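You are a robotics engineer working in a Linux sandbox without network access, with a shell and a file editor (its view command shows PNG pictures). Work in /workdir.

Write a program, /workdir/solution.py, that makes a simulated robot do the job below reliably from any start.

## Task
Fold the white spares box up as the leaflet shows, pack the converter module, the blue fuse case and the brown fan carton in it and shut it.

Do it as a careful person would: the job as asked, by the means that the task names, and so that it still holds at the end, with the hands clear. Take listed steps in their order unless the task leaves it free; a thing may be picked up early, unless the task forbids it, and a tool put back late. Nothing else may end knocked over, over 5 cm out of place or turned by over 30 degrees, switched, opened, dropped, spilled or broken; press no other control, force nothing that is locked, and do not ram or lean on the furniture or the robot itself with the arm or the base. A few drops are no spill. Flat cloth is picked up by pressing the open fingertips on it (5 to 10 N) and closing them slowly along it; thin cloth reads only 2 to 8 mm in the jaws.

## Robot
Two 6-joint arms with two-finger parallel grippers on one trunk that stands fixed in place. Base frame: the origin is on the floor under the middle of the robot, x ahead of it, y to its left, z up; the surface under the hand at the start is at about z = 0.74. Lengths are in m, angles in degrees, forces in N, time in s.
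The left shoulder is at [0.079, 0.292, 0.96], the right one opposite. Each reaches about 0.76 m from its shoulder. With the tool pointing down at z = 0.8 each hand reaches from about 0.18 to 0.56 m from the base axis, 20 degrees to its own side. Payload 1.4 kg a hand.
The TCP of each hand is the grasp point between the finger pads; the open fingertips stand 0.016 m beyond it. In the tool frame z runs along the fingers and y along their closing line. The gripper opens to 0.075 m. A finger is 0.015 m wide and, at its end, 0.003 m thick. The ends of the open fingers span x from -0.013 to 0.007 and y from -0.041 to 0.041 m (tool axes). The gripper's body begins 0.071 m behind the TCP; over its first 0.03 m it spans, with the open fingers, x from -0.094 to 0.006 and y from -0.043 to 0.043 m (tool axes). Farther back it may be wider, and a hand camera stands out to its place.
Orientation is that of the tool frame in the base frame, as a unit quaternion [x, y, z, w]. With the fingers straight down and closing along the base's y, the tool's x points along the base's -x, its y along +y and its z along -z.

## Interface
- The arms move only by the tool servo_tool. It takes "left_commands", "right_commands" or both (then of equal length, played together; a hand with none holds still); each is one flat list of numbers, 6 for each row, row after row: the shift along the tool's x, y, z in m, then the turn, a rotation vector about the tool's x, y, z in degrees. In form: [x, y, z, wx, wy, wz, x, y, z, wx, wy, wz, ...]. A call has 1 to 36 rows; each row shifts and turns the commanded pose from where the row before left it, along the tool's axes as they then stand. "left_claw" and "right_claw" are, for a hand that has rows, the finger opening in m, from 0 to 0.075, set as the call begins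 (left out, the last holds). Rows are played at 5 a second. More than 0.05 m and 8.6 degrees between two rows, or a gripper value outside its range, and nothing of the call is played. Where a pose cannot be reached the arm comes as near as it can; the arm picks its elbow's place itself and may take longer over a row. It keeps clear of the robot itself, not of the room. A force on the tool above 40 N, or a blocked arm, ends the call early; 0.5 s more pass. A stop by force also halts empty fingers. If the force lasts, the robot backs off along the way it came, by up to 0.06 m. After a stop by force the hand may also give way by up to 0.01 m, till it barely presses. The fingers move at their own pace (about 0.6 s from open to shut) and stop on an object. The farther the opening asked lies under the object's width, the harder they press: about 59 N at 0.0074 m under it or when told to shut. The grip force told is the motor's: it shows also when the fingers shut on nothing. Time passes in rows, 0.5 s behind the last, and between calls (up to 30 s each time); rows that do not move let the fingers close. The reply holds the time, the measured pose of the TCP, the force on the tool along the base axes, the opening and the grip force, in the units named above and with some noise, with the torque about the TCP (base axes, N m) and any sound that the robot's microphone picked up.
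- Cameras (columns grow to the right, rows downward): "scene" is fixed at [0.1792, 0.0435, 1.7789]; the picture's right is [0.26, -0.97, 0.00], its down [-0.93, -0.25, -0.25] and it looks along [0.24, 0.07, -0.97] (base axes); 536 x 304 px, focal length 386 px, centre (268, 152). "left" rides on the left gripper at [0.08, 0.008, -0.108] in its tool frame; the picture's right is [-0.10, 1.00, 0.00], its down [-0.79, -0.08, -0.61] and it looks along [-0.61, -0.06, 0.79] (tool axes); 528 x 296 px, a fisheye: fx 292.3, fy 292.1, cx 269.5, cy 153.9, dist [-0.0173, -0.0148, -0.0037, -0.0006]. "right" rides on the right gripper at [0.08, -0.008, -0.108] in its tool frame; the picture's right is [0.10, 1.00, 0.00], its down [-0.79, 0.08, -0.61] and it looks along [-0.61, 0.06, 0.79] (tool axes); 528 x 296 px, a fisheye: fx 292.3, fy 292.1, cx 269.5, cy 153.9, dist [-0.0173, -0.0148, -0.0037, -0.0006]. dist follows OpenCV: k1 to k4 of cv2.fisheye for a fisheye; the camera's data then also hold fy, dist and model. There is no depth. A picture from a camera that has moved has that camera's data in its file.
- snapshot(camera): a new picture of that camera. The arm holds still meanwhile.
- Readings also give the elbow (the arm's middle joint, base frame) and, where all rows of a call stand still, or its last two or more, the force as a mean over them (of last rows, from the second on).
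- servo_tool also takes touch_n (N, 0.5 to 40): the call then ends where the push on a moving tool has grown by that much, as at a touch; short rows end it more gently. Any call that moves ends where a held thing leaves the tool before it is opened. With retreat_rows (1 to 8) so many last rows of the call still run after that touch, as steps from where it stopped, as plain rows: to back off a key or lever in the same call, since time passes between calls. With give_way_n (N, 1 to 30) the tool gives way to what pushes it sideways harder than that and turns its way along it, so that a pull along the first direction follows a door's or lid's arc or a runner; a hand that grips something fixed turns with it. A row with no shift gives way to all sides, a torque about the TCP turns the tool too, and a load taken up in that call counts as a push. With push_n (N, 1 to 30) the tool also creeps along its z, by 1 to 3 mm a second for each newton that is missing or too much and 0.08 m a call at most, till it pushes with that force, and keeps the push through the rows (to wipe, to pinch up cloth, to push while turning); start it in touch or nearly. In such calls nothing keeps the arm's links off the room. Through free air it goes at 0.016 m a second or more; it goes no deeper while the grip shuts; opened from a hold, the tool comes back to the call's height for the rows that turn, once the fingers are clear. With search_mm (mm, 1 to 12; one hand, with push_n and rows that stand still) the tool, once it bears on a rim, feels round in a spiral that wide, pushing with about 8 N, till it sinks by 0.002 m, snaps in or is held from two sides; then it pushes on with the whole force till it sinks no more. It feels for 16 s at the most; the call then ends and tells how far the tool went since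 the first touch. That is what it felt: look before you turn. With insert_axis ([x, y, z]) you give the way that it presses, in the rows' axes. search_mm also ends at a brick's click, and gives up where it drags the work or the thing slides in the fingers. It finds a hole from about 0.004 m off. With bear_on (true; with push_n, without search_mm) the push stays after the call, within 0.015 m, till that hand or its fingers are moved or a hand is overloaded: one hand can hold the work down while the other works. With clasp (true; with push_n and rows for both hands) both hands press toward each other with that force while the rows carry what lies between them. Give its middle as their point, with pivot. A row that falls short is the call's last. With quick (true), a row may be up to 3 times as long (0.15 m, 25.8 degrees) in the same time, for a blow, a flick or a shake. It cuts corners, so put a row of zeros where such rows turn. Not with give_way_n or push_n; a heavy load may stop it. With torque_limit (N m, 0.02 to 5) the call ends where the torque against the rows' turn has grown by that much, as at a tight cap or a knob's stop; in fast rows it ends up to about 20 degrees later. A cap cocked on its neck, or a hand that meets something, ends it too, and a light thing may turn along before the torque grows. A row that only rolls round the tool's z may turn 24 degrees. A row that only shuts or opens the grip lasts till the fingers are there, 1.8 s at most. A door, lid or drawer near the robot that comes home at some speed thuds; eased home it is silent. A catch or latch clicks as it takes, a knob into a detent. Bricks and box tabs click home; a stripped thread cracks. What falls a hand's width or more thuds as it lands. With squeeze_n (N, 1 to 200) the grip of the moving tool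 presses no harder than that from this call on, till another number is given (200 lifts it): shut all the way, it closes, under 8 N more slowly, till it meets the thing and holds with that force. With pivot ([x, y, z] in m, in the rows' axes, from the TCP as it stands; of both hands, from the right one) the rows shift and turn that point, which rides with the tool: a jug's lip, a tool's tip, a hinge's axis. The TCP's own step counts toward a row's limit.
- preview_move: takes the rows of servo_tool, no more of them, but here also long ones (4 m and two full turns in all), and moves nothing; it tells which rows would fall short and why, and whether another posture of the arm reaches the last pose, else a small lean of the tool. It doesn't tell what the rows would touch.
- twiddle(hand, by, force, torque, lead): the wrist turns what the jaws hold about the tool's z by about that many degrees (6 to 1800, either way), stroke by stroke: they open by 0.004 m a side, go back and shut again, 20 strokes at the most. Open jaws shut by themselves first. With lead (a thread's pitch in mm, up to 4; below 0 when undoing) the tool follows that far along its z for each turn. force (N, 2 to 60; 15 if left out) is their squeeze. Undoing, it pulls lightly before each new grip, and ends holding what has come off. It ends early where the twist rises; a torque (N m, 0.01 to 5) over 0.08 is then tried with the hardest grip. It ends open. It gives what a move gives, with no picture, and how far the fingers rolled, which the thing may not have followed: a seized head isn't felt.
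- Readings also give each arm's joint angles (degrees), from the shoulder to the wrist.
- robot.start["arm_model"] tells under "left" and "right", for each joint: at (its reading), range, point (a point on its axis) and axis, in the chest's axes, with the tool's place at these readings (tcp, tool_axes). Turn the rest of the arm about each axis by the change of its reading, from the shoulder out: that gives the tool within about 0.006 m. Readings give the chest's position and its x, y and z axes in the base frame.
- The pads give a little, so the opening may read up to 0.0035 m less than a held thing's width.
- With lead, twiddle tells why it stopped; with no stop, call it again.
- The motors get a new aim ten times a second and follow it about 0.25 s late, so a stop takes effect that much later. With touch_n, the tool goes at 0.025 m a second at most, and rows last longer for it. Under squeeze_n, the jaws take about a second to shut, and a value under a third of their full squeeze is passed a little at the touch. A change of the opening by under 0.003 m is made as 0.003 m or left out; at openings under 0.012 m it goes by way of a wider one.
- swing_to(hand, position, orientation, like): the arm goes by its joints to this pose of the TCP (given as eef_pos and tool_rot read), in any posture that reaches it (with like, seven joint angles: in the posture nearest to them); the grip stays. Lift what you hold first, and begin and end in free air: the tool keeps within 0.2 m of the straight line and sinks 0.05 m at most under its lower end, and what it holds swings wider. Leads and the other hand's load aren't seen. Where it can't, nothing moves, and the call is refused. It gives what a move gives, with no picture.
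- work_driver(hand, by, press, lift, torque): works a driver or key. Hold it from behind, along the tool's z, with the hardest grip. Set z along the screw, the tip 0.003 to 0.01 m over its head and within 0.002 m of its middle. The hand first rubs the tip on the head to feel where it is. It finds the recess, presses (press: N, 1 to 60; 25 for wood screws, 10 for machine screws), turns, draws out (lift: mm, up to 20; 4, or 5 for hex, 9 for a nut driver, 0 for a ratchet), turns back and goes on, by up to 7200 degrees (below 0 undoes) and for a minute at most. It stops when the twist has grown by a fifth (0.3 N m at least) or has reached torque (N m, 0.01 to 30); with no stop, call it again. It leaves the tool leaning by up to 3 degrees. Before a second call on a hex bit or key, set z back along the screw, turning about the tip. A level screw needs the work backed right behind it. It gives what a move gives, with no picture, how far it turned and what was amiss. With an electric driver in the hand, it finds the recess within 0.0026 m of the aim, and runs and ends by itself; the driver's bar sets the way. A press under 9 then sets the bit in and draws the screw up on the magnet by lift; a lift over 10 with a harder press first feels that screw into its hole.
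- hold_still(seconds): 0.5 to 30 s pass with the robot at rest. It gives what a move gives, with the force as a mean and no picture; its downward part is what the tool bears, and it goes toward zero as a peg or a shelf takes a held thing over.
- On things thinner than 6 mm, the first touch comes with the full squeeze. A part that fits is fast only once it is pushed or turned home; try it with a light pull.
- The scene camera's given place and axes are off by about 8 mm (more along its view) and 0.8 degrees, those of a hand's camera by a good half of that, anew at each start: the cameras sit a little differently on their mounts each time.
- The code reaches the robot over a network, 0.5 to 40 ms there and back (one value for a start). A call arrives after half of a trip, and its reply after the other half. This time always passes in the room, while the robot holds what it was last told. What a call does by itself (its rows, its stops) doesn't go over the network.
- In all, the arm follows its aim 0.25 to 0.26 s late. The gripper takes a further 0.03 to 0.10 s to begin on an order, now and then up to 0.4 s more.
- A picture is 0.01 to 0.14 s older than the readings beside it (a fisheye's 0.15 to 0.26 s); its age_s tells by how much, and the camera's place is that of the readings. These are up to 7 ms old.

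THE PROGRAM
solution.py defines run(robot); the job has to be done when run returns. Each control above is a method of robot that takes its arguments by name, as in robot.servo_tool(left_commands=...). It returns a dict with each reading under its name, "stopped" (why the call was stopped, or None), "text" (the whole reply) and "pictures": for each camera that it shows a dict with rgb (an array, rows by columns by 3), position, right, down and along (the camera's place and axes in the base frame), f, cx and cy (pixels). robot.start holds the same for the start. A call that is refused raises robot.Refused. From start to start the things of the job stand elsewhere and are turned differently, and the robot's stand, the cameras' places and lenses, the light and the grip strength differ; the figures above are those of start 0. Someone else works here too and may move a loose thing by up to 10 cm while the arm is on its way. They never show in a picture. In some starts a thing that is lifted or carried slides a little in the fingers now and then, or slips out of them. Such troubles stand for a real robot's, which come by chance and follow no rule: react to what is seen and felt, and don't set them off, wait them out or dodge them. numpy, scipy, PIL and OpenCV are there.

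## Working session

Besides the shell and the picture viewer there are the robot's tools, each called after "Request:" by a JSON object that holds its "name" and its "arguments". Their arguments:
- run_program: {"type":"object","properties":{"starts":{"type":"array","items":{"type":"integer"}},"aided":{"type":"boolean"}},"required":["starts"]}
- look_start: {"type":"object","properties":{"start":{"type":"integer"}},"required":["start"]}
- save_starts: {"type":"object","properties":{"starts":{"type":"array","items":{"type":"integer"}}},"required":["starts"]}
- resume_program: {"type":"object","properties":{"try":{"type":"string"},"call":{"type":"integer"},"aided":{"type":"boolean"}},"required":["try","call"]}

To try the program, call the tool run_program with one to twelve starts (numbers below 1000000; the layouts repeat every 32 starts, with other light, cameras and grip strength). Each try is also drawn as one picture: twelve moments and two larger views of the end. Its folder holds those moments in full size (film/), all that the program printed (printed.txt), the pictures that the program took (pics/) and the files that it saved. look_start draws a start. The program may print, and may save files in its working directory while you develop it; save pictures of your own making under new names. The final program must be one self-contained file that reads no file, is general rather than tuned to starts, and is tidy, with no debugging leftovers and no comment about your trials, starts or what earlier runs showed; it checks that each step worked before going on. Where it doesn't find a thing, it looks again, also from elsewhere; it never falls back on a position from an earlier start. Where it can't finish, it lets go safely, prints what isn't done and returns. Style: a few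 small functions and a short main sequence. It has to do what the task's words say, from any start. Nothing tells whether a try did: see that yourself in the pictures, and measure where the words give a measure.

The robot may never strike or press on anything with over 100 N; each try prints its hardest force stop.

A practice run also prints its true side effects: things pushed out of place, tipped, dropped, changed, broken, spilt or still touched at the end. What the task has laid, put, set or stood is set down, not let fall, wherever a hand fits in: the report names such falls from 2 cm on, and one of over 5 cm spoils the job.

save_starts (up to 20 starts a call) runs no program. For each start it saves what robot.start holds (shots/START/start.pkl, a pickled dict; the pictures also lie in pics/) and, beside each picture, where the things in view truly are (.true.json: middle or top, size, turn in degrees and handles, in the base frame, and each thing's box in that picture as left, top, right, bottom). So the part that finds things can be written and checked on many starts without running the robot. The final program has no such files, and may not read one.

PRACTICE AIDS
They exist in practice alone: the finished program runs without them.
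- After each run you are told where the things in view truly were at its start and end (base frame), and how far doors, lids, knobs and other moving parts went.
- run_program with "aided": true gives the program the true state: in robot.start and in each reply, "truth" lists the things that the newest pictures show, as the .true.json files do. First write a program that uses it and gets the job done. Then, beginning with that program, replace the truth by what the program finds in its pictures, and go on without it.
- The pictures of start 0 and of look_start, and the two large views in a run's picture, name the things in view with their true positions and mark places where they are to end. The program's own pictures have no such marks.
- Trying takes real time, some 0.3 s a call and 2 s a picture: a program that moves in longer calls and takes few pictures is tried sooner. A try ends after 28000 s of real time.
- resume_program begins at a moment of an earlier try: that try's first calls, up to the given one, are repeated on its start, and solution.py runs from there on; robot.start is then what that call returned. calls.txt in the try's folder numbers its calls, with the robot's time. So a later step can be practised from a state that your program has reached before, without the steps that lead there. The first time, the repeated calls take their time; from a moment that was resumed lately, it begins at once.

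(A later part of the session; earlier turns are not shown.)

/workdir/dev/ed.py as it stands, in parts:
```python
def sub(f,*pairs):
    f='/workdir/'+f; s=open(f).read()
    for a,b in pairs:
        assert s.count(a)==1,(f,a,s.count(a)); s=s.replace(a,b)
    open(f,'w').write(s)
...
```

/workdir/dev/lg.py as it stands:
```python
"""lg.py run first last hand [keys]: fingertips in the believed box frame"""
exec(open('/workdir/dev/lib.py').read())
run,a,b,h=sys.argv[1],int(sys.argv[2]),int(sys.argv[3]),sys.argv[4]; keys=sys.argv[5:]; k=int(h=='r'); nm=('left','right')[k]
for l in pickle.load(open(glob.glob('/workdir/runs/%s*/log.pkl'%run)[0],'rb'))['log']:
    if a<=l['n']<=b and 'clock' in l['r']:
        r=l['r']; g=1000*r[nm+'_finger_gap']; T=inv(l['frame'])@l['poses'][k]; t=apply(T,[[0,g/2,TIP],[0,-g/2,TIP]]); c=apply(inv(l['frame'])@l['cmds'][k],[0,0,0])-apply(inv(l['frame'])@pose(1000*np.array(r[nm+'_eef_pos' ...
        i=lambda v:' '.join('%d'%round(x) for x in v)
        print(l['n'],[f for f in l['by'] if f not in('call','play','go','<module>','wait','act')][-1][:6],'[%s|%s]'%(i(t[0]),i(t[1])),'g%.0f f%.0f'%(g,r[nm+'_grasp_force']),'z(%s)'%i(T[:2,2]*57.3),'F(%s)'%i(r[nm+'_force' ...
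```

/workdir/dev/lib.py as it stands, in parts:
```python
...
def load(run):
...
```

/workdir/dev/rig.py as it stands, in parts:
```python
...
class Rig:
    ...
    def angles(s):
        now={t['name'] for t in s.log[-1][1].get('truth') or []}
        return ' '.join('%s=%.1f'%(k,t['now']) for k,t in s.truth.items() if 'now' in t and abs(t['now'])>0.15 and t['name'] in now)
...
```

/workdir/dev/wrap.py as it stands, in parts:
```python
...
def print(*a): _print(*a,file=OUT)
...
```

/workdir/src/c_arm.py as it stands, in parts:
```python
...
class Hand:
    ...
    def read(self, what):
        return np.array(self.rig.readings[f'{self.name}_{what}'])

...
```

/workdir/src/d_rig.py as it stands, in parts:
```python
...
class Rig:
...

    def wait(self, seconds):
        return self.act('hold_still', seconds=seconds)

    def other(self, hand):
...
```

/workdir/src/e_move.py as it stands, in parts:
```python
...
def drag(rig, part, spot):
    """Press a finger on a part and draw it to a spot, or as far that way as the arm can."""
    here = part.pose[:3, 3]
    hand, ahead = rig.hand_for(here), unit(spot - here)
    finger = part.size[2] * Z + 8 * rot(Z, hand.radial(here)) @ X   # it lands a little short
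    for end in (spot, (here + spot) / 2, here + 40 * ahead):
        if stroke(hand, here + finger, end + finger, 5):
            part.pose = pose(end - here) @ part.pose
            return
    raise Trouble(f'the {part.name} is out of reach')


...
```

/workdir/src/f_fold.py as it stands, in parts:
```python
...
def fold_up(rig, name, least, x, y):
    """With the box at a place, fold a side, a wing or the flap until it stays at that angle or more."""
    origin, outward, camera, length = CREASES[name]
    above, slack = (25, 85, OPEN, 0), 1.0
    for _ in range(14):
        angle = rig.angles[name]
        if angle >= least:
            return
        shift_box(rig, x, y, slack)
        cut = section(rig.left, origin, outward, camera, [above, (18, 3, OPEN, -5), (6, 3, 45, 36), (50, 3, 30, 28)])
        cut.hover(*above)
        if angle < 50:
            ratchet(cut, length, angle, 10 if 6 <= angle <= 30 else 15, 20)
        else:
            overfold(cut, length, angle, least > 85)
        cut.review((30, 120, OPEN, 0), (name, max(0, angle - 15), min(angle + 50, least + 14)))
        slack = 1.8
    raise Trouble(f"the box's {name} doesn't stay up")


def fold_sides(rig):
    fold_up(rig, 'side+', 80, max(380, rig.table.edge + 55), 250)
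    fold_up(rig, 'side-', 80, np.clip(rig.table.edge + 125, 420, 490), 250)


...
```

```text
truly, at the end (base frame, m): white spares box middle [0.415, 0.023, 0.741], turned -4.0 degrees; converter module middle [0.382, 0.057, 0.752], turned -4.0 degrees; white spares box inside top [0.415, 0.025, 0.743], turned -4.0 degrees; blue fuse case middle [0.378, -0.004, 0.752], turned -4.0 degrees; brown fan carton middle [0.459, 0.008, 0.752], turned -93.0 degrees; white spares box left front ear middle [0.337, -0.05, 0.768], turned to 89.6 degrees (shut 90.0, open 0.0); white spares box wall top middle [0.41, -0.055, 0.795], turned to 85.5 degrees (shut 90.0, open 0.0); white spares box lid flap middle [0.41, -0.047, 0.775], turned to 88.2 degrees (shut 90.0, open 0.0); white spares box front wall middle [0.409, -0.059, 0.768], turned to 89.5 degrees (shut 90.0, open 0.0); white spares box inner wall middle [0.41, -0.052, 0.769], turned to 93.7 degrees (shut 90.0, open 0.0); white spares box left lid wing middle [0.319, 0.033, 0.776], turned to 91.1 degrees (shut 90.0, open 0.0); white spares box left side middle [0.314, 0.03, 0.768], turned to 89.5 degrees (shut 90.0, open 0.0); white spares box lid middle [0.416, 0.03, 0.796], turned to 91.4 degrees (shut 90.0, open 0.0); white spares box left back ear middle [0.348, 0.106, 0.768], turned to 89.5 degrees (shut 90.0, open 0.0); white spares box back wall middle [0.421, 0.105, 0.768], turned to 87.6 degrees (shut 90.0, open 0.0); white spares box right lid wing middle [0.511, 0.02, 0.776], turned to 93.0 degrees (shut 90.0, open 0.0)
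truly, parts that move: white spares box left back ear turns from 90 (shut) to 0 (open) degrees: 0 at the start, -3.6 to 140.9 on the way, 89.5 at the end; white spares box left lid wing turns from 90 (shut) to 0 (open) degrees: 0 at the start, 0 to 152.6 on the way, 91.1 at the end; white spares box left side turns from 90 (shut) to 0 (open) degrees: 0 at the start, 0 to 136.3 on the way, 89.5 at the end; white spares box back wall turns from 90 (shut) to 0 (open) degrees: -0 at the start, -1.3 to 90.5 on the way, 87.6 at the end; white spares box lid turns from 90 (shut) to 0 (open) degrees: -0 at the start, -0.4 to 92 on the way, 91.4 at the end; white spares box left front ear turns from 90 (shut) to 0 (open) degrees: -0 at the start, -3.6 to 140.4 on the way, 89.6 at the end; white spares box lid flap turns from 90 (shut) to 0 (open) degrees: 0 at the start, 0 to 151.8 on the way, 88.2 at the end; white spares box front wall turns from 90 (shut) to 0 (open) degrees: -0 at the start, -2 to 91.4 on the way, 89.5 at the end

start 59: the program ran to its end; ended at 2381 s after 1155 calls; force stops 2, the hardest at 40 N; side effects: none; picture: runs/115_start59/film.png
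truly, at the start (base frame, m): white spares box middle [0.342, 0.069, 0.741], turned 2.0 degrees; converter module middle [0.466, -0.216, 0.749], turned -91.0 degrees; white spares box inside top [0.342, 0.071, 0.743], turned 2.0 degrees; blue fuse case middle [0.348, -0.25, 0.749], turned -97.0 degrees; brown fan carton middle [0.544, -0.142, 0.749], turned -153.0 degrees; white spares box inner wall middle [0.347, -0.098, 0.741], turned to -0.0 degrees (shut 90.0, open 0.0); white spares box wall top middle [0.346, -0.069, 0.741], turned to -0.0 degrees (shut 90.0, open 0.0); white spares box left side middle [0.214, 0.066, 0.741], turned to 0.0 degrees (shut 90.0, open 0.0); white spares box front wall middle [0.345, -0.039, 0.741], turned to -0.0 degrees (shut 90.0, open 0.0); white spares box left back ear middle [0.212, 0.173, 0.741], turned to 0.0 degrees (shut 90.0, open 0.0); white spares box left front ear middle [0.217, -0.042, 0.741], turned to -0.0 degrees (shut 90.0, open 0.0); white spares box back wall middle [0.34, 0.177, 0.741], turned to -0.0 degrees (shut 90.0, open 0.0); white spares box right front ear middle [0.473, -0.035, 0.741], turned to -0.0 degrees (shut 90.0, open 0.0); white spares box right side middle [0.471, 0.073, 0.741], turned to 0.0 degrees (shut 90.0, open 0.0); white spares box left lid wing middle [0.219, 0.281, 0.741], turned to 0.0 degrees (shut 90.0, open 0.0); white spares box lid middle [0.337, 0.28, 0.741], turned to 0.0 degrees (shut 90.0, open 0.0)
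truly, at the end (base frame, m): white spares box middle [0.433, 0.007, 0.741], turned -3.0 degrees; converter module middle [0.405, 0.041, 0.752], turned 177.0 degrees; white spares box inside top [0.433, 0.008, 0.743], turned -3.0 degrees; blue fuse case middle [0.4, -0.018, 0.752], turned 178.0 degrees; brown fan carton middle [0.481, -0.007, 0.752], turned 177.0 degrees; white spares box left front ear middle [0.356, -0.068, 0.768], turned to 89.6 degrees (shut 90.0, open 0.0); white spares box wall top middle [0.428, -0.072, 0.794], turned to 90.7 degrees (shut 90.0, open 0.0); white spares box lid flap middle [0.429, -0.064, 0.774], turned to 87.9 degrees (shut 90.0, open 0.0); white spares box left lid wing middle [0.338, 0.016, 0.775], turned to 95.6 degrees (shut 90.0, open 0.0); white spares box front wall middle [0.428, -0.075, 0.768], turned to 89.5 degrees (shut 90.0, open 0.0); white spares box inner wall middle [0.429, -0.068, 0.768], turned to 88.5 degrees (shut 90.0, open 0.0); white spares box left side middle [0.331, 0.012, 0.768], turned to 89.5 degrees (shut 90.0, open 0.0); white spares box lid middle [0.433, 0.014, 0.795], turned to 91.8 degrees (shut 90.0, open 0.0); white spares box left back ear middle [0.365, 0.089, 0.768], turned to 89.5 degrees (shut 90.0, open 0.0); white spares box back wall middle [0.438, 0.089, 0.768], turned to 87.6 degrees (shut 90.0, open 0.0); white spares box right lid wing middle [0.528, 0.005, 0.775], turned to 96.7 degrees (shut 90.0, open 0.0)
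truly, parts that move: white spares box inner wall turns from 90 (shut) to 0 (open) degrees: -0 at the start, -0.6 to 109 on the way, 88.5 at the end; white spares box wall top turns from 90 (shut) to 0 (open) degrees: -0 at the start, -0.1 to 106.1 on the way, 90.7 at the end; white spares box left side turns from 90 (shut) to 0 (open) degrees: 0 at the start, 0 to 137.7 on the way, 89.5 at the end; white spares box front wall turns from 90 (shut) to 0 (open) degrees: -0 at the start, -2.1 to 91.4 on the way, 89.5 at the end; white spares box left back ear turns from 90 (shut) to 0 (open) degrees: 0 at the start, -6.2 to 141.6 on the way, 89.5 at the end; white spares box left front ear turns from 90 (shut) to 0 (open) degrees: -0 at the start, -6.2 to 140.1 on the way, 89.6 at the end; white spares box back wall turns from 90 (shut) to 0 (open) degrees: -0 at the start, -1.3 to 90.5 on the way, 87.6 at the end; white spares box right front ear turns from 90 (shut) to 0 (open) degrees: -0 at the start, -5 to 141.2 on the way, 89.6 at the end

start 61: the program ran to its end; ended at 2435 s after 1176 calls; force stops 1, the hardest at 40 N; side effects: none; picture: runs/115_start61/film.png
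truly, at the start (base frame, m): white spares box middle [0.45, 0.137, 0.741], turned 9.0 degrees; converter module middle [0.517, -0.164, 0.749], turned -9.0 degrees; white spares box inside top [0.45, 0.139, 0.743], turned 9.0 degrees; blue fuse case middle [0.37, -0.132, 0.749], turned 54.0 degrees; brown fan carton middle [0.365, -0.274, 0.749], turned 164.0 degrees; white spares box left side middle [0.324, 0.117, 0.741], turned to 0.0 degrees (shut 90.0, open 0.0); white spares box left front ear middle [0.341, 0.011, 0.741], turned to -0.0 degrees (shut 90.0, open 0.0); white spares box left back ear middle [0.307, 0.224, 0.741], turned to 0.0 degrees (shut 90.0, open 0.0); white spares box front wall middle [0.467, 0.03, 0.741], turned to -0.0 degrees (shut 90.0, open 0.0); white spares box wall top middle [0.472, 0.001, 0.741], turned to -0.0 degrees (shut 90.0, open 0.0); white spares box back wall middle [0.434, 0.244, 0.741], turned to -0.0 degrees (shut 90.0, open 0.0); white spares box inner wall middle [0.476, -0.028, 0.741], turned to -0.0 degrees (shut 90.0, open 0.0); white spares box left lid wing middle [0.301, 0.331, 0.741], turned to 0.0 degrees (shut 90.0, open 0.0); white spares box right side middle [0.577, 0.157, 0.741], turned to 0.0 degrees (shut 90.0, open 0.0); white spares box right front ear middle [0.594, 0.05, 0.741], turned to -0.0 degrees (shut 90.0, open 0.0); white spares box lid middle [0.418, 0.346, 0.741], turned to 0.0 degrees (shut 90.0, open 0.0)
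truly, at the end (base frame, m): white spares box middle [0.435, 0.016, 0.741], turned -3.0 degrees; converter module middle [0.401, 0.049, 0.752], turned -3.0 degrees; white spares box inside top [0.435, 0.018, 0.743], turned -3.0 degrees; blue fuse case middle [0.396, -0.01, 0.752], turned -4.0 degrees; brown fan carton middle [0.483, 0.003, 0.752], turned 88.0 degrees; white spares box left front ear middle [0.359, -0.059, 0.768], turned to 89.6 degrees (shut 90.0, open 0.0); white spares box wall top middle [0.431, -0.063, 0.795], turned to 90.4 degrees (shut 90.0, open 0.0); white spares box left lid wing middle [0.34, 0.024, 0.775], turned to 95.2 degrees (shut 90.0, open 0.0); white spares box lid flap middle [0.432, -0.054, 0.774], turned to 87.9 degrees (shut 90.0, open 0.0); white spares box front wall middle [0.431, -0.066, 0.768], turned to 89.5 degrees (shut 90.0, open 0.0); white spares box left side middle [0.333, 0.021, 0.768], turned to 89.5 degrees (shut 90.0, open 0.0); white spares box inner wall middle [0.431, -0.059, 0.768], turned to 88.8 degrees (shut 90.0, open 0.0); white spares box lid middle [0.435, 0.023, 0.795], turned to 91.7 degrees (shut 90.0, open 0.0); white spares box left back ear middle [0.367, 0.098, 0.768], turned to 89.5 degrees (shut 90.0, open 0.0); white spares box back wall middle [0.439, 0.098, 0.768], turned to 87.6 degrees (shut 90.0, open 0.0); white spares box right lid wing middle [0.532, 0.014, 0.775], turned to 89.3 degrees (shut 90.0, open 0.0)
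truly, parts that move: white spares box left side turns from 90 (shut) to 0 (open) degrees: 0 at the start, 0 to 135.6 on the way, 89.5 at the end; white spares box left front ear turns from 90 (shut) to 0 (open) degrees: -0 at the start, -2.3 to 139.9 on the way, 89.6 at the end; white spares box left back ear turns from 90 (shut) to 0 (open) degrees: 0 at the start, -2.3 to 141.3 on the way, 89.5 at the end; white spares box front wall turns from 90 (shut) to 0 (open) degrees: -0 at the start, -0.9 to 91.4 on the way, 89.5 at the end; white spares box wall top turns from 90 (shut) to 0 (open) degrees: -0 at the start, -0.2 to 99.4 on the way, 90.4 at the end; white spares box back wall turns from 90 (shut) to 0 (open) degrees: -0 at the start, -1.5 to 90.5 on the way, 87.6 at the end; white spares box inner wall turns from 90 (shut) to 0 (open) degrees: -0 at the start, -0.1 to 101.4 on the way, 88.8 at the end; white spares box left lid wing turns from 90 (shut) to 0 (open) degrees: 0 at the start, 0 to 159.4 on the way, 95.2 at the end

start 62: the program ran to its end; ended at 2434 s after 1157 calls; force stops 3, the hardest at 40 N; side effects: none; picture: runs/115_start62/film.png
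truly, at the start (base frame, m): white spares box middle [0.404, 0.052, 0.741], turned 0.0 degrees; converter module middle [0.248, -0.262, 0.749], turned 104.0 degrees; white spares box inside top [0.404, 0.054, 0.743], turned 0.0 degrees; blue fuse case middle [0.411, -0.253, 0.749], turned -144.0 degrees; brown fan carton middle [0.503, -0.306, 0.749], turned -115.0 degrees; white spares box left side middle [0.276, 0.051, 0.741], turned to 0.0 degrees (shut 90.0, open 0.0); white spares box left back ear middle [0.276, 0.159, 0.741], turned to 0.0 degrees (shut 90.0, open 0.0); white spares box left front ear middle [0.277, -0.056, 0.741], turned to -0.0 degrees (shut 90.0, open 0.0); white spares box back wall middle [0.404, 0.16, 0.741], turned to -0.0 degrees (shut 90.0, open 0.0); white spares box front wall middle [0.405, -0.056, 0.741], turned to -0.0 degrees (shut 90.0, open 0.0); white spares box wall top middle [0.405, -0.086, 0.741], turned to -0.0 degrees (shut 90.0, open 0.0); white spares box left lid wing middle [0.285, 0.266, 0.741], turned to 0.0 degrees (shut 90.0, open 0.0); white spares box inner wall middle [0.406, -0.115, 0.741], turned to -0.0 degrees (shut 90.0, open 0.0); white spares box lid middle [0.403, 0.263, 0.741], turned to 0.0 degrees (shut 90.0, open 0.0); white spares box right side middle [0.533, 0.053, 0.741], turned to 0.0 degrees (shut 90.0, open 0.0); white spares box right back ear middle [0.532, 0.161, 0.741], turned to 0.0 degrees (shut 90.0, open 0.0)
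truly, at the end (base frame, m): white spares box middle [0.424, 0.039, 0.741], turned -1.0 degrees; converter module middle [0.391, 0.073, 0.752], turned 178.0 degrees; white spares box inside top [0.425, 0.041, 0.743], turned -1.0 degrees; blue fuse case middle [0.389, 0.014, 0.752], turned 178.0 degrees; brown fan carton middle [0.471, 0.027, 0.752], turned -92.0 degrees; white spares box left front ear middle [0.35, -0.038, 0.768], turned to 89.6 degrees (shut 90.0, open 0.0); white spares box wall top middle [0.423, -0.04, 0.795], turned to 88.9 degrees (shut 90.0, open 0.0); white spares box lid flap middle [0.423, -0.031, 0.774], turned to 88.0 degrees (shut 90.0, open 0.0); white spares box front wall middle [0.422, -0.043, 0.768], turned to 89.5 degrees (shut 90.0, open 0.0); white spares box left lid wing middle [0.328, 0.045, 0.775], turned to 91.9 degrees (shut 90.0, open 0.0); white spares box inner wall middle [0.423, -0.036, 0.769], turned to 90.3 degrees (shut 90.0, open 0.0); white spares box left side middle [0.323, 0.041, 0.768], turned to 89.5 degrees (shut 90.0, open 0.0); white spares box lid middle [0.425, 0.046, 0.796], turned to 91.6 degrees (shut 90.0, open 0.0); white spares box left back ear middle [0.354, 0.119, 0.768], turned to 89.5 degrees (shut 90.0, open 0.0); white spares box back wall middle [0.426, 0.122, 0.768], turned to 87.6 degrees (shut 90.0, open 0.0); white spares box right lid wing middle [0.521, 0.04, 0.775], turned to 91.6 degrees (shut 90.0, open 0.0)
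truly, parts that move: white spares box left side turns from 90 (shut) to 0 (open) degrees: 0 at the start, 0 to 136.6 on the way, 89.5 at the end; white spares box left back ear turns from 90 (shut) to 0 (open) degrees: 0 at the start, -4.1 to 141.4 on the way, 89.5 at the end; white spares box left front ear turns from 90 (shut) to 0 (open) degrees: -0 at the start, -4.1 to 140.2 on the way, 89.6 at the end; white spares box back wall turns from 90 (shut) to 0 (open) degrees: -0 at the start, -1.5 to 90.5 on the way, 87.6 at the end; white spares box front wall turns from 90 (shut) to 0 (open) degrees: -0 at the start, -1.9 to 91.3 on the way, 89.5 at the end; white spares box wall top turns from 90 (shut) to 0 (open) degrees: -0 at the start, -0.1 to 99.1 on the way, 88.9 at the end; white spares box left lid wing turns from 90 (shut) to 0 (open) degrees: 0 at the start, 0 to 154 on the way, 91.9 at the end; white spares box inner wall turns from 90 (shut) to 0 (open) degrees: -0 at the start, -0.1 to 108.1 on the way, 90.3 at the end

start 63: the program ran to its end; ended at 2468 s after 1221 calls; force stops 6, the hardest at 40 N; side effects: none; picture: runs/115_start63/film.png
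truly, at the start (base frame, m): white spares box middle [0.478, 0.194, 0.741], turned 30.0 degrees; converter module middle [0.492, -0.246, 0.749], turned -61.0 degrees; white spares box inside top [0.477, 0.196, 0.743], turned 30.0 degrees; blue fuse case middle [0.343, -0.145, 0.749], turned 80.0 degrees; brown fan carton middle [0.555, -0.076, 0.749], turned -117.0 degrees; white spares box left side middle [0.366, 0.131, 0.741], turned to 0.0 degrees (shut 90.0, open 0.0); white spares box left back ear middle [0.313, 0.224, 0.741], turned to 0.0 degrees (shut 90.0, open 0.0); white spares box left front ear middle [0.42, 0.037, 0.741], turned to -0.0 degrees (shut 90.0, open 0.0); white spares box back wall middle [0.424, 0.288, 0.741], turned to -0.0 degrees (shut 90.0, open 0.0); white spares box left lid wing middle [0.27, 0.323, 0.741], turned to 0.0 degrees (shut 90.0, open 0.0); white spares box front wall middle [0.531, 0.1, 0.741], turned to -0.0 degrees (shut 90.0, open 0.0); white spares box wall top middle [0.546, 0.074, 0.741], turned to -0.0 degrees (shut 90.0, open 0.0); white spares box lid middle [0.373, 0.378, 0.741], turned to -0.0 degrees (shut 90.0, open 0.0); white spares box inner wall middle [0.56, 0.048, 0.741], turned to -0.0 degrees (shut 90.0, open 0.0); white spares box right side middle [0.589, 0.257, 0.741], turned to 0.0 degrees (shut 90.0, open 0.0); white spares box right back ear middle [0.536, 0.351, 0.741], turned to 0.0 degrees (shut 90.0, open 0.0)
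truly, at the end (base frame, m): white spares box middle [0.425, 0.033, 0.741], turned -1.0 degrees; converter module middle [0.394, 0.068, 0.752], turned -1.0 degrees; white spares box inside top [0.425, 0.035, 0.743], turned -1.0 degrees; blue fuse case middle [0.391, 0.006, 0.752], turned -1.0 degrees; brown fan carton middle [0.476, 0.02, 0.752], turned -91.0 degrees; white spares box left front ear middle [0.351, -0.044, 0.768], turned to 89.6 degrees (shut 90.0, open 0.0); white spares box wall top middle [0.423, -0.046, 0.795], turned to 85.7 degrees (shut 90.0, open 0.0); white spares box lid flap middle [0.424, -0.037, 0.775], turned to 88.2 degrees (shut 90.0, open 0.0); white spares box left lid wing middle [0.33, 0.039, 0.776], turned to 94.2 degrees (shut 90.0, open 0.0); white spares box front wall middle [0.423, -0.049, 0.768], turned to 89.5 degrees (shut 90.0, open 0.0); white spares box inner wall middle [0.424, -0.042, 0.769], turned to 93.5 degrees (shut 90.0, open 0.0); white spares box left side middle [0.324, 0.035, 0.768], turned to 89.6 degrees (shut 90.0, open 0.0); white spares box lid middle [0.425, 0.04, 0.796], turned to 91.4 degrees (shut 90.0, open 0.0); white spares box left back ear middle [0.355, 0.113, 0.768], turned to 89.5 degrees (shut 90.0, open 0.0); white spares box back wall middle [0.427, 0.116, 0.768], turned to 87.5 degrees (shut 90.0, open 0.0); white spares box right lid wing middle [0.523, 0.034, 0.776], turned to 89.1 degrees (shut 90.0, open 0.0)
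truly, parts that move: white spares box left side turns from 90 (shut) to 0 (open) degrees: 0 at the start, 0 to 136.7 on the way, 89.6 at the end; white spares box left back ear turns from 90 (shut) to 0 (open) degrees: 0 at the start, -4.3 to 141.6 on the way, 89.5 at the end; white spares box left front ear turns from 90 (shut) to 0 (open) degrees: -0 at the start, -4.4 to 140.3 on the way, 89.6 at the end; white spares box back wall turns from 90 (shut) to 0 (open) degrees: -0 at the start, -1.3 to 90.5 on the way, 87.5 at the end; white spares box left lid wing turns from 90 (shut) to 0 (open) degrees: 0 at the start, 0 to 158.7 on the way, 94.2 at the end; white spares box front wall turns from 90 (shut) to 0 (open) degrees: -0 at the start, -1.9 to 91.7 on the way, 89.5 at the end; white spares box wall top turns from 90 (shut) to 0 (open) degrees: -0 at the start, -0.1 to 95.8 on the way, 85.7 at the end; white spares box lid turns from 90 (shut) to 0 (open) degrees: -0 at the start, -0.5 to 92 on the way, 91.4 at the end
```

```bash
cd /workdir; python dev/sm.py 115 | tr -d '\n' | sed -E 's/115_start/\n\n/g; s/ t=[0-9]+//g; s/#[0-9]+ (raise_front|roll_over|crease_top|swing_lid_over|tuck_flap|press_lid|press_roll|fold_front|shut_lid) //g; s/[0-9]+!F40\((fold_up,)?ratchet\)/!/g; s/ +/ /g' | cut -c1-1000
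```

```text
33 14MISS #31 survey S Dco #57 make_room sR:11 18 ! 28 33 36 S 73 82 S sL:17 25 29 32 35 73 82 #332 fold_sides S ebR:84 efR:84 ebL:84 efL:84 #411 fold_ears S S iw:7 593 HEARD click, click #596 pinch_home #600 front_stands=True #614 front_stands=True C wR:20/16@641 25 32 73 97 C wL:6/20@752 28 31 35 74 94 fl:21 33 74 91 #928 crease_lid bw:30 #950 raise_lid #1010 pack_parts #1069 lid_is_shut=True #1069 shut_lid

36 #28 survey S Dco #54 make_room sR:8 10 19 ! 28 38 ! 61 S 82 S S sL:6 16 22 ! 27 32 37 75 82 #357 fold_sides S ebR:84 efR:84 ebL:84 efL:84 #443 fold_ears S S iw:6 619!left(follow) 628 HEARD click, click #631 pinch_home #639 front_stands=True #653 front_stands=True C 672!blk(ratchet) wR:12 24 33 73 97 C wL:0/19@780 30 35 74 96 fl:16/20@872 32 73 91 #930 crease_lid bw:26 #954 raise_lid #1028 pack_parts #1086 lid_is_shut=True #1086 shut_lid

40 #29 survey T S T S Dbl #81 make_room sR:11 18 ! ! 20 27 ! 33 73 82 S S sL:15 23 27 30 33 73 82 #368 fold_sides T S ebR:84 efR:84 ebL:84 efL:84 #458 fold_ears S S iw:7/0@490 631!F40(follow) 635!left(follow) 639!left(pinch_home) 645 HEARD click, click #648 pinch_home #656 front_stands=True #666 front_stands=True C wR:0/14@691 25 32 74 96 C wL:19 27 32 35 74 96 fl:14 26 34 ! 68 90 #988 crease_lid bw:28/24@1011 lid:15 #1011 raise_lid #1084 pack_parts #1142 lid_is_shut=True #1142 shut_lid

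51 #29 survey S T S T S T S Dco #117 make_room sR:11 ! 22 29 34 S 74 83 S sL:16 31 32 37 74 82 #356 fold_sides S ebR:84 efR:83 ebL:85 efL:84 #437 fold_ears S S iw:7/1@472 609!left(follow) 618 HEARD click, click #621 pinch_home #629 front_stands=True #640 front_stands=True C wR:17 ! 22 33 73 99 C wL:20 27 33 38 75 95 fl:21 32 C 74 92 #960 crease_lid bw:30 #984 raise_lid #1062 pack_parts #1120 lid_is_shut=True #1120 shut_lid

57 #29 survey S T S T S #81 make_room sR:11 ! 23 30 36 S 73 83 S sL:0 0 248!reach(ratchet) 249!reach(ratchet) 250!reach(ratchet) 251!reach(ratchet) 252!reach(ratchet) 253!reach(ratchet) ! 0 269!reach(ratchet) 270!reach(ratchet) 271!reach(ratchet) 272!reach(ratchet) 273!reach(ratchet) 274!reach(ratchet) ! 0 290!reach(ratchet) 291!reach(ratchet) 292!reach(ratchet) 293!reach(ratchet) 294!reach(ratchet) 295!reach(ratchet) ! 2 S 19 25 25 31 34 39 73 82 #457 fold_sides S ebR:84 efR:85 ebL:84 efL:84 #541 fold_ears S S iw:7/1@575 717!left(follow) 725 HEARD click, click #728 pinch_home #736 front_stands=True #747 front_stands=True C wR:19 31 73 100 C wL:19 27 34 73 88 94 fl:20 32 73 90 #1048 crease_lid bw:27/22@1069 #1069 raise_lid Dco #1143 pack_parts #1206 lid_is_shut=True #1206 shut_lid

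58 #29 survey S S T S T S T S Dbr Dbr Dco #142 make_room sR:9 ! 15 24 ! 36 73 81 S 82 S S sL:15 23 27 30 73 81 #421 fold_sides S ebR:85 efR:84 ebL:84 efL:84 #504 fold_ears S S iw:10 678!left(follow) #690 pinch_home #698 front_stands=True 705 HEARD click, click #709 front_stands=True C wR:0/9@739 16/22@754 766!blk(ratchet) 30 35 74 824!F40(overfold) 75 C 98 C wL:19 25 31 75 91 fl:15/19@993 29 73 91 #1053 crease_lid bw:32 #1076 raise_lid #1139 pack_parts #1196 lid_is_shut=True #1196 shut_lid

59 #29 survey S T S #61 make_room sR:10 18 25 ! 30 43 73 82 S sL:15 22 27 31 35 73 S 82 #338 fold_sides T S ebR:84 efR:84 ebL:84 efL:84 #425 fold_ears S S iw:5/-1@459 #608 pinch_home #612 front_stands=False 665 HEARD click, click #668 pinch_home #672 front_stands=True #683 front_stands=True C wR:18 27 34 72 772!F40(overfold) 75 C 99 C wL:25/19@852 27 34 72 96 fl:15/19@946 30 73 89 #1008 crease_lid bw:25 #1032 raise_lid #1095 pack_parts #1155 lid_is_shut=True #1155 shut_lid

61 #29 survey S T S S #68 make_room sR:9 17 23 28 ! 34 73 188!blk(overfold) 78 S 81 S S sL:13 21 26 30 35 73 81 #377 fold_sides T S ebR:84 efR:84 ebL:84 efL:84 #470 fold_ears S S iw:9 648!left(follow) 652!left(pinch_home) 654 HEARD click, click #657 pinch_home #665 front_stands=True #676 front_stands=True C wR:0/9@701 710!blk(ratchet) 19 27 35 74 90 98 C wL:14 22 29 73 88 96 fl:19 29 72 89 #1024 crease_lid bw:27 #1048 raise_lid #1115 pack_parts #1176 lid_is_shut=True #1176 shut_lid

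62 #29 survey S T S #61 make_room sR:12 ! 22 30 ! 30 S 72 82 S S ! sL:11 18 23 28 31 S 34 74 81 #356 fold_sides S ebR:84 efR:85 ebL:84 efL:84 #435 fold_ears S S iw:9/4@468 615 HEARD click, click #618 pinch_home #622 front_stands=True #633 front_stands=True C wR:15 26 33 73 96 C wL:14/18@763 27 32 38 73 92 fl:19 29 37 C 74 92 #966 crease_lid bw:28/24@988 #988 raise_lid Dco #1096 pack_parts #1157 lid_is_shut=True #1157 shut_lid

63 #29 survey T S T S Dbr Dbr #98 make_room T S sR:10 ! 22 ! 28 36 73 81 S S sL:16 23 ! 29 33 74 351!F40(overfold) 74 S 81 #398 fold_sides T S ebR:84 efR:83 ebL:85 efL:84 #489 fold_ears S S iw:9 661!F40(follow) 668!left(pinch_home) 675 HEARD click, click #678 pinch_home #686 front_stands=True #698 front_stands=True C ! wR:0/9@730 16 25 33 74 94 C wL:0 18/22@865 28 33 73 88 95 fl:19 30 38 73 C 89 #1077 crease_lid bw:29 #1100 raise_lid #1163 pack_parts #1221 lid_is_shut=True #1221 shut_lid
```

```bash
cd /workdir; grep -E "^(2[0-9][0-9]|30[0-9]) " runs/115_start57/out.txt | cut -c1-230 | sed -n '1,9p;24,30p'; grep table runs/115_start57/out.txt; python dev/lg.py 115_start57 222 258 l sL | cut -c1-120; python - <<'E'
import pickle,numpy as np
L=pickle.load(open('/workdir/runs/115_start57/log.pkl','rb'))
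for l in L['log']:
    if l['n'] in (226,230,246,247,248,252,311,315): print(l['n'],l['r'].get('left_joint angles'),np.round(l['frame'][:2,3]))
E
```

```text
200 l see [(128, 0.91)] [368 248   2] e[18 -5  1  0] sR 82/83
200 slide [368. 248.   2.] [420 250]
224 l see [(115, 1.0)] [407 254   4] e[18  0 -2  0] sL 2/0
241 l see [(113, 1.0)] [404 254   4] e[17  0 -2  0] sL 2/0
248 STOP left hand out of reach, approached as far as the arm canrow 2 (row 2: the arm would meet the robot's body ['ratchet:1254', 'go:777', 'play:640']
249 STOP left hand out of reach, approached as far as the arm canrow 1 (row 1: the arm would meet the robot's body ['ratchet:1255', 'go:777', 'play:640']
250 STOP left hand out of reach, approached as far as the arm canrow 1 (row 1: the arm would meet the robot's body ['ratchet:1254', 'go:777', 'play:640']
251 STOP left hand out of reach, approached as far as the arm canrow 1 (row 1: the arm would meet the robot's body ['ratchet:1255', 'go:777', 'play:640']
252 STOP left hand out of reach, approached as far as the arm canrow 1 (row 1: the arm would meet the robot's body ['ratchet:1254', 'go:777', 'play:640']
293 STOP left hand out of reach, approached as far as the arm canrow 1 (row 1: the arm would meet the robot's body ['ratchet:1255', 'go:777', 'play:640']
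294 STOP left hand out of reach, approached as far as the arm canrow 1 (row 1: the arm would meet the robot's body ['ratchet:1254', 'go:777', 'play:640']
295 STOP left hand out of reach, approached as far as the arm canrow 1 (row 1: the arm would meet the robot's body ['ratchet:1255', 'go:777', 'play:640']
296 STOP stopped in row 4 (left hand): the force on the tool passed its limit at 45 N (the readings are from after the stop) ['ratchet:1258', 'go:777', 'play:640']
304 l see [(115, 1.0)] [401 254   3] e[17  0 -3  0] sL 5/2
304 slide [401. 254.   3.] [420 250]
table 250 630.0
222 ratche [-100 -6 54|-175 -6 55] g74 f0 z(-1 -10) F(-1 0 -2) lag5 sL0 
223 travel [-74 -5 119|-149 -6 119] g74 f0 z(0 -10) F(0 0 0) lag3 sL0 
225 travel [-75 -6 87|-150 -6 87] g74 f0 z(0 -10) F(0 0 1) lag2 sL0 
227 settle [-86 -6 16|-160 -6 11] g74 f0 z(4 -10) F(0 1 0) lag2 sL0 
228 settle [-89 -5 15|-163 -5 9] g74 f0 z(5 -10) F(-2 1 1) lag2 sL0 
229 settle [-89 -5 15|-163 -5 9] g74 f0 z(4 -10) F(0 0 0) lag3 sL0 
230 settle [-87 -7 16|-161 -6 10] g74 f0 z(4 -10) F(-1 0 0) lag3 sL0 
231 ratche [-94 -5 3|-168 -5 -1] g74 f0 z(3 -10) F(-2 0 5) lag3 sL0 
232 ratche [-95 -5 3|-161 -5 -1] g67 f0 z(3 -10) F(-2 0 4) lag3 sL0 
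233 ratche [-97 -4 3|-164 -4 0] g67 f0 z(2 -9) F(-1 -1 19) lag42 sL0 
234 ratche [-98 -2 3|-161 -3 0] g63 f12 z(2 -9) F(-3 0 20) lag41 sL0 
235 ratche [-94 -7 5|-121 -7 22] g32 f0 z(-31 -9) F(0 1 18) lag53 sL0 
236 ratche [-95 -8 5|-95 -8 5] g0 f25 z(-29 -10) F(2 1 16) lag40 sL0 
237 ratche [-95 -7 6|-103 -7 11] g10 f0 z(-32 -9) F(-1 1 8) lag33 sL0 
238 ratche [-98 -6 5|-165 -6 37] g74 f0 z(-24 -10) F(2 0 6) lag9 sL0 
239 ratche [-98 -8 60|-173 -8 60] g75 f0 z(0 -10) F(0 0 -2) lag3 sL0 
240 travel [-75 -6 119|-149 -6 120] g75 f0 z(0 -10) F(-2 -1 -1) lag3 sL0 
242 travel [-75 -7 87|-150 -7 87] g75 f0 z(0 -10) F(-1 0 0) lag2 sL0 
244 settle [-86 -4 18|-161 -4 13] g75 f0 z(4 -10) F(0 -1 1) lag4 sL0 
245 settle [-87 -7 15|-161 -7 9] g75 f0 z(4 -10) F(-1 0 1) lag2 sL0 
246 ratche [-94 -5 3|-168 -5 -1] g74 f0 z(3 -10) F(-1 0 6) lag5 sL0 
247 ratche [-95 -5 3|-162 -5 -2] g66 f0 z(4 -9) F(-2 1 6) lag5 sL0 
248 ratche [-98 -2 1|-164 -2 -2] g66 f0 z(2 -9) F(-3 0 22) lag44 sL0 
249 ratche [-98 -2 2|-158 -2 -1] g61 f13 z(3 -9) F(-2 0 25) lag44 sL0 
250 ratche [-99 -2 1|-160 -2 -2] g61 f12 z(2 -9) F(-2 0 25) lag33 sL0 
251 ratche [-100 -2 1|-160 -2 -2] g61 f12 z(2 -9) F(-4 0 26) lag31 sL0 
252 ratche [-100 -2 1|-160 -2 -2] g60 f12 z(2 -9) F(-2 0 25) lag25 sL0 
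253 ratche [-100 -2 1|-160 -2 -2] g60 f11 z(2 -9) F(-3 0 27) lag23 sL0 
254 ratche [-99 -3 3|-156 -2 7] g57 f0 z(-4 -8) F(-3 -2 14) lag71 sL0 STOP
255 ratche [-99 -3 3|-158 -3 7] g59 f0 z(-4 -8) F(-1 -1 4) lag1 sL0 
256 ratche [-97 -3 5|-153 -4 45] g68 f0 z(-33 -8) F(-1 0 13) lag31 sL0 
257 ratche [-99 -4 5|-166 -4 37] g74 f0 z(-24 -9) F(2 1 10) lag13 sL0 
258 ratche [-100 -8 55|-174 -8 55] g74 f0 z(0 -10) F(0 1 0) lag5 sL0 
226 None [407. 254.]
230 [17.7, 11.4, 0.0, 148.1, 18.1, 80.7, -65.8] [407. 253.]
246 [18.3, 13.5, 0.0, 149.8, 15.3, 80.5, -65.4] [404. 252.]
247 [18.5, 13.8, 0.0, 149.4, 15.1, 81.0, -65.2] [404. 252.]
248 [17.9, 14.5, 0.0, 148.6, 16.9, 81.0, -65.6] [404. 252.]
252 [17.8, 14.8, 0.0, 148.4, 16.8, 81.1, -65.8] [404. 252.]
311 [5.7, 45.4, 0.0, 81.5, 64.4, 88.0, 0.5] [401. 254.]
315 None [419. 250.]
```

```bash
cd /workdir; for s in 59 58 63 33 40; do echo $s; grep -E "^## [0-9]+ (raise_front|roll_over|pinch_home)" runs/115_start$s/out.txt | sed -E 's/ t=[0-9]+ real [0-9]+//; s/ eb[LR] [0-9]+//g' | cut -c1-110; done; python dev/lg.py 115_start59 584 608 r fw wt iw sL sR efL | cut -c1-130; python dev/lb.py 115_start59 596 598 r | cut -c1-130; cat dev/lb.py | head -3
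```

```text
59
## 584 raise_front iw 2 wt 60 fw 82 efL 89 efR 89 sL 81 sR 81
## 598 roll_over iw 59 wt 98 fw 90 efL 90 efR 90 sL 91 sR 91
## 608 pinch_home iw 43 wt 63 fw 52 efL 84 efR 84 sL 82 sR 82
## 645 raise_front iw 40 wt 55 fw 82 efL 94 efR 95 sL 82 sR 82
## 659 roll_over iw 78 wt 86 fw 89 efL 90 efR 90 sL 89 sR 89
## 668 pinch_home iw 98 wt 81 fw 90 efL 90 efR 90 sL 89 sR 89
58
## 665 raise_front sL 80 sR 81 efL 90 fw 84 wt 52 iw 15 efR 88
## 680 roll_over sL 89 sR 90 efL 90 fw 89 wt 76 iw 91 efR 90
## 690 pinch_home sL 89 sR 89 efL 90 fw 90 wt 79 iw 100 efR 90
63
## 652 raise_front efL 88 sL 80 iw 12 wt 51 fw 82 sR 80 efR 88
## 667 roll_over efL 90 sL 90 iw 90 wt 79 fw 89 sR 90 efR 90
## 678 pinch_home efL 90 sL 89 iw 100 wt 79 fw 90 sR 89 efR 90
33
## 574 raise_front iw 10 wt 58 fw 82 efL 88 efR 88 sL 81 sR 81
## 588 roll_over iw 76 wt 88 fw 89 efL 90 efR 90 sL 90 sR 90
## 596 pinch_home iw 99 wt 80 fw 90 efL 90 efR 90 sL 89 sR 89
40
## 622 raise_front efL 99 iw 3 wt 57 fw 90 sL 80 efR 99 sR 81
## 638 roll_over efL 90 iw 97 wt 74 fw 89 sL 89 efR 90 sR 89
## 648 pinch_home efL 90 iw 99 wt 80 fw 90 sL 89 efR 90 sR 89
584 raise_ [-2 -45 109|-3 -85 45] g75 f0 z(20 45) F(-1 -4 1) lag16 fw82 wt60 iw2 sL81 sR81 efL89 
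585 follow [-2 -41 98|-3 -85 43] g70 f0 z(20 42) F(0 -5 -1) lag16 fw82 wt60 iw2 sL81 sR81 efL89 
586 follow [-3 -38 89|-3 -84 43] g65 f0 z(20 38) F(3 0 -1) lag14 fw83 wt64 iw3 sL81 sR81 efL90 
587 follow [-4 -37 84|-3 -84 46] g60 f0 z(20 34) F(0 -3 0) lag9 fw84 wt66 iw3 sL82 sR82 efL93 
588 follow [-4 -34 77|-3 -81 46] g56 f0 z(20 30) F(-2 -4 1) lag7 fw88 wt68 iw4 sL83 sR83 efL99 
589 follow [-3 -31 70|-3 -79 46] g53 f0 z(20 25) F(-3 -4 2) lag15 fw91 wt69 iw6 sL84 sR84 efL104 
590 follow [-3 -33 66|-3 -80 48] g50 f0 z(20 19) F(-3 -6 6) lag28 fw91 wt69 iw12 sL85 sR85 efL104 
591 follow [-3 -35 60|-3 -79 48] g46 f2 z(20 14) F(-4 -6 11) lag42 fw91 wt74 iw16 sL86 sR86 efL105 
592 follow [-3 -38 53|-3 -79 46] g41 f0 z(20 9) F(-4 -5 12) lag56 fw91 wt83 iw16 sL90 sR90 efL104 
593 follow [-1 -48 47|-1 -79 44] g31 f8 z(21 5) F(-5 -4 17) lag71 fw91 wt88 iw24 sL92 sR92 efL99 
594 follow [-1 -49 46|-1 -79 43] g30 f6 z(21 5) F(-5 -4 18) lag74 fw91 wt88 iw26 sL92 sR92 efL99 
595 follow [-1 -50 44|-1 -79 42] g30 f2 z(21 5) F(-2 -3 20) lag75 fw91 wt88 iw32 sL92 sR92 efL98 
596 follow [1 -61 29|1 -80 28] g20 f8 z(21 4) F(-3 -1 16) lag66 fw90 wt98 iw59 sL91 sR91 efL91 
597 follow [1 -60 30|1 -80 28] g20 f8 z(21 4) F(-1 0 17) lag66 fw90 wt98 iw59 sL91 sR91 efL91 
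598 follow [1 -60 29|1 -80 28] g20 f10 z(21 4) F(0 0 17) lag67 fw90 wt98 iw59 sL91 sR91 efL90 
599 pinch_ [-1 -60 30|-1 -79 29] g19 f31 z(20 2) F(0 -3 7) lag45 fw90 wt98 iw60 sL91 sR91 efL90 
600 pinch_ [-1 -60 30|-1 -79 29] g19 f30 z(20 2) F(-2 -2 8) lag45 fw90 wt98 iw60 sL91 sR91 efL90 
601 pinch_ [-1 -62 33|-1 -79 32] g17 f25 z(21 2) F(-5 -5 4) lag18 fw89 wt95 iw66 sL90 sR90 efL90 
602 pinch_ [-2 -63 31|-3 -80 31] g17 f29 z(20 2) F(-3 -3 10) lag54 fw89 wt93 iw68 sL90 sR90 efL90 
603 pinch_ [-5 -64 29|-5 -81 28] g17 f30 z(20 1) F(-3 -3 17) lag93 fw89 wt92 iw69 sL90 sR90 efL90 
604 pinch_ [-5 -64 28|-6 -82 27] g17 f29 z(20 2) F(-2 -4 17) lag92 fw89 wt91 iw72 sL90 sR90 efL90 
605 pinch_ [-6 -65 26|-6 -82 26] g17 f28 z(19 2) F(-2 -1 18) lag91 fw89 wt88 iw75 sL89 sR89 efL90 
606 pinch_ [-3 -62 31|-3 -79 30] g17 f28 z(20 2) F(0 -2 1) lag2 fw89 wt88 iw76 sL89 sR89 efL90 
607 pinch_ [-2 -51 32|-3 -87 30] g36 f0 z(20 3) F(-1 0 0) lag2 fw88 wt85 iw60 sL89 sR89 efL89 
608 lift [-4 -52 117|-4 -88 115] g36 f0 z(20 3) F(-2 -2 -1) lag5 fw52 wt63 iw43 sL82 sR82 efL84 
596 [-61 29|-80 28] F(-1 16) box(2 -4 1) 
"""lb.py run first last hand [keys]: fingertips in the TRUE box frame (corrected by the first line's error), compact"""
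exec(open('/workdir/dev/lib.py').read())
run,a,b,h=sys.argv[1],int(sys.argv[2]),int(sys.argv[3]),sys.argv[4]; keys=sys.argv[5:]; k=int(h=='r'); nm=('left','right')[k]; last=None
```

```bash
cd /workdir; cat > /tmp/a.py <<'E'
exec(open('/workdir/dev/lib.py').read())
for f in sorted(glob.glob('/workdir/runs/11[15]*/log.pkl')):
    L=pickle.load(open(f,'rb')); by={l['n']:l['by'] for l in L['log']}; last={}; o=[]
    for p in L['pics']:
        for k in ('converter module','blue fuse case','brown fan carton','box'):
            if k in p['truth']:
                v=np.array(p['truth'][k]['centre'])*1000
                if k in last:
                    n0,v0=last[k]; B={x for n in range(n0+1,p['n']+1) for x in by[n]}
                    d=np.linalg.norm(v-v0)
                    mine={'drag','put_in'} if k!='box' else {'stroke','carry_box','ratchet','swing_lid_over','overfold','tuck_flap'}
                    if d>(12 if k!='box' else 20) and not B&mine: o.append('%s %d-%d %d z%d %s'%(k[:4],n0,p['n'],d,v[2],by[p['n']][-4:-2]))
                last[k]=(p['n'],v)
    cnt=lambda name:sum(1 for l in L['log'] if l['tool']=='snapshot' and l['by'][-3:][0]==name or False)
    picks=sum(1 for p in L['pics'] if by[p['n']][-2]=='pick_up'); lies=sum(1 for p in L['pics'] if 'lies_at' in by[p['n']])
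    print(f.split('/')[-2],'picks',picks,'lies',lies,o)
E
python /tmp/a.py
```

```text
111_start33 picks 6 lies 0 []
111_start39 picks 3 lies 3 []
111_start47 picks 3 lies 3 []
111_start52 picks 3 lies 3 []
111_start54 picks 3 lies 3 []
111_start55 picks 3 lies 3 []
115_start33 picks 3 lies 3 ["conv 1015-1044 12 z752 ['swing_lid_over', 'look_from_front']", "blue 1015-1044 12 z752 ['swing_lid_over', 'look_from_front']", "brow 1015-1044 14 z752 ['swing_lid_over', 'look_from_front']"]
115_start36 picks 3 lies 3 []
115_start40 picks 3 lies 3 []
115_start51 picks 4 lies 3 ["conv 1067-1096 15 z752 ['swing_lid_over', 'look_from_front']", "blue 1067-1096 15 z752 ['swing_lid_over', 'look_from_front']", "brow 1067-1096 16 z752 ['swing_lid_over', 'look_from_front']"]
115_start57 picks 3 lies 3 []
115_start58 picks 3 lies 3 []
115_start59 picks 3 lies 3 ["brow 1100-1128 13 z752 ['swing_lid_over', 'look_from_front']"]
115_start61 picks 3 lies 3 []
115_start62 picks 3 lies 3 []
115_start63 picks 3 lies 3 ["conv 1168-1197 13 z752 ['swing_lid_over', 'look_from_front']", "blue 1168-1197 15 z752 ['swing_lid_over', 'look_from_front']", "brow 1168-1197 15 z752 ['swing_lid_over', 'look_from_front']"]
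```

```bash
cd /workdir; python - <<'E'
import sys; sys.path.insert(0,'dev')
from ed import *
sub('src/f_fold.py',('np.clip(rig.table.edge + 125, 420, 490)','np.clip(rig.table.edge + 125, 432, 490)'),
('        slack = 1.8\n','        slack = 1.8 if rig.angles[name] > angle + 2 else 0.8\n'))
sub('src/e_move.py',('# it lands a little short','# a leaning finger touches with its near corner'))
sub('src/d_rig.py',('''    def wait(self, seconds):
''','''    def wait(self, seconds):
        """Hold still: a crease that is kept bent for a while springs back less."""
'''))
E
ls v | grep -i leaf; ls runs | head -8; ls -la v | sort -k6,8 | head -30
```

```text
leaf.png
003_start10
004_start0
005_start0
006_start0
007_start0
008_start0
009_start0
010_start0
total 46680
-rw-r--r-- 1 agent agent 1186180 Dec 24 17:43 s0_right.png
-rw-r--r-- 1 agent agent 1354955 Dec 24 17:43 s0_left.png
-rw-r--r-- 1 agent agent 1616975 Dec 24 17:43 s0_scene.png
-rw-r--r-- 1 agent agent 2432844 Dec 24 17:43 all_b.png
-rw-r--r-- 1 agent agent 2435107 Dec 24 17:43 all_a.png
-rw-r--r-- 1 agent agent 1465560 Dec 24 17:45 leaf.png
-rw-r--r-- 1 agent agent 3226151 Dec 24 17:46 all_c.png
-rw-r--r-- 1 agent agent 2683099 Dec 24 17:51 m2.png
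-rw-r--r-- 1 agent agent 8525031 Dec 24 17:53 cal.pkl
-rw-r--r-- 1 agent agent 9340588 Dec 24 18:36 probe_body.pkl
-rw-r--r-- 1 agent agent 2980406 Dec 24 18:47 map1.png
-rw-r--r-- 1 agent agent 3119301 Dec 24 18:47 map0.png
-rw-r--r-- 1 agent agent  760914 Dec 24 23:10 o.png
drwxr-xr-x 9 agent agent    4096 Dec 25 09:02 ..
-rw-r--r-- 1 agent agent 1275986 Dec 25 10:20 b.png
-rw-r--r-- 1 agent agent 1782919 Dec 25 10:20 a.png
-rw-r--r-- 1 agent agent 1785923 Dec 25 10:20 c.png
-rw-r--r-- 1 agent agent 1785923 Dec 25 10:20 m.png
drwxr-xr-x 2 agent agent    4096 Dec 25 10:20 .
```

```bash
cd /workdir; ls; ls src; wc -l src/*
```

```text
dev
final.py
geo.py
last.sh
pics
runs
shots
solution.py
src
start0
v
a_geo.py
b_box.py
bb_table.py
c_arm.py
d_rig.py
e_move.py
f_fold.py
g_front.py
h_pack.py
z_main.py
  162 src/a_geo.py
  202 src/b_box.py
  113 src/bb_table.py
  334 src/c_arm.py
  199 src/d_rig.py
  209 src/e_move.py
  146 src/f_fold.py
  144 src/g_front.py
  189 src/h_pack.py
   39 src/z_main.py
 1737 total
```

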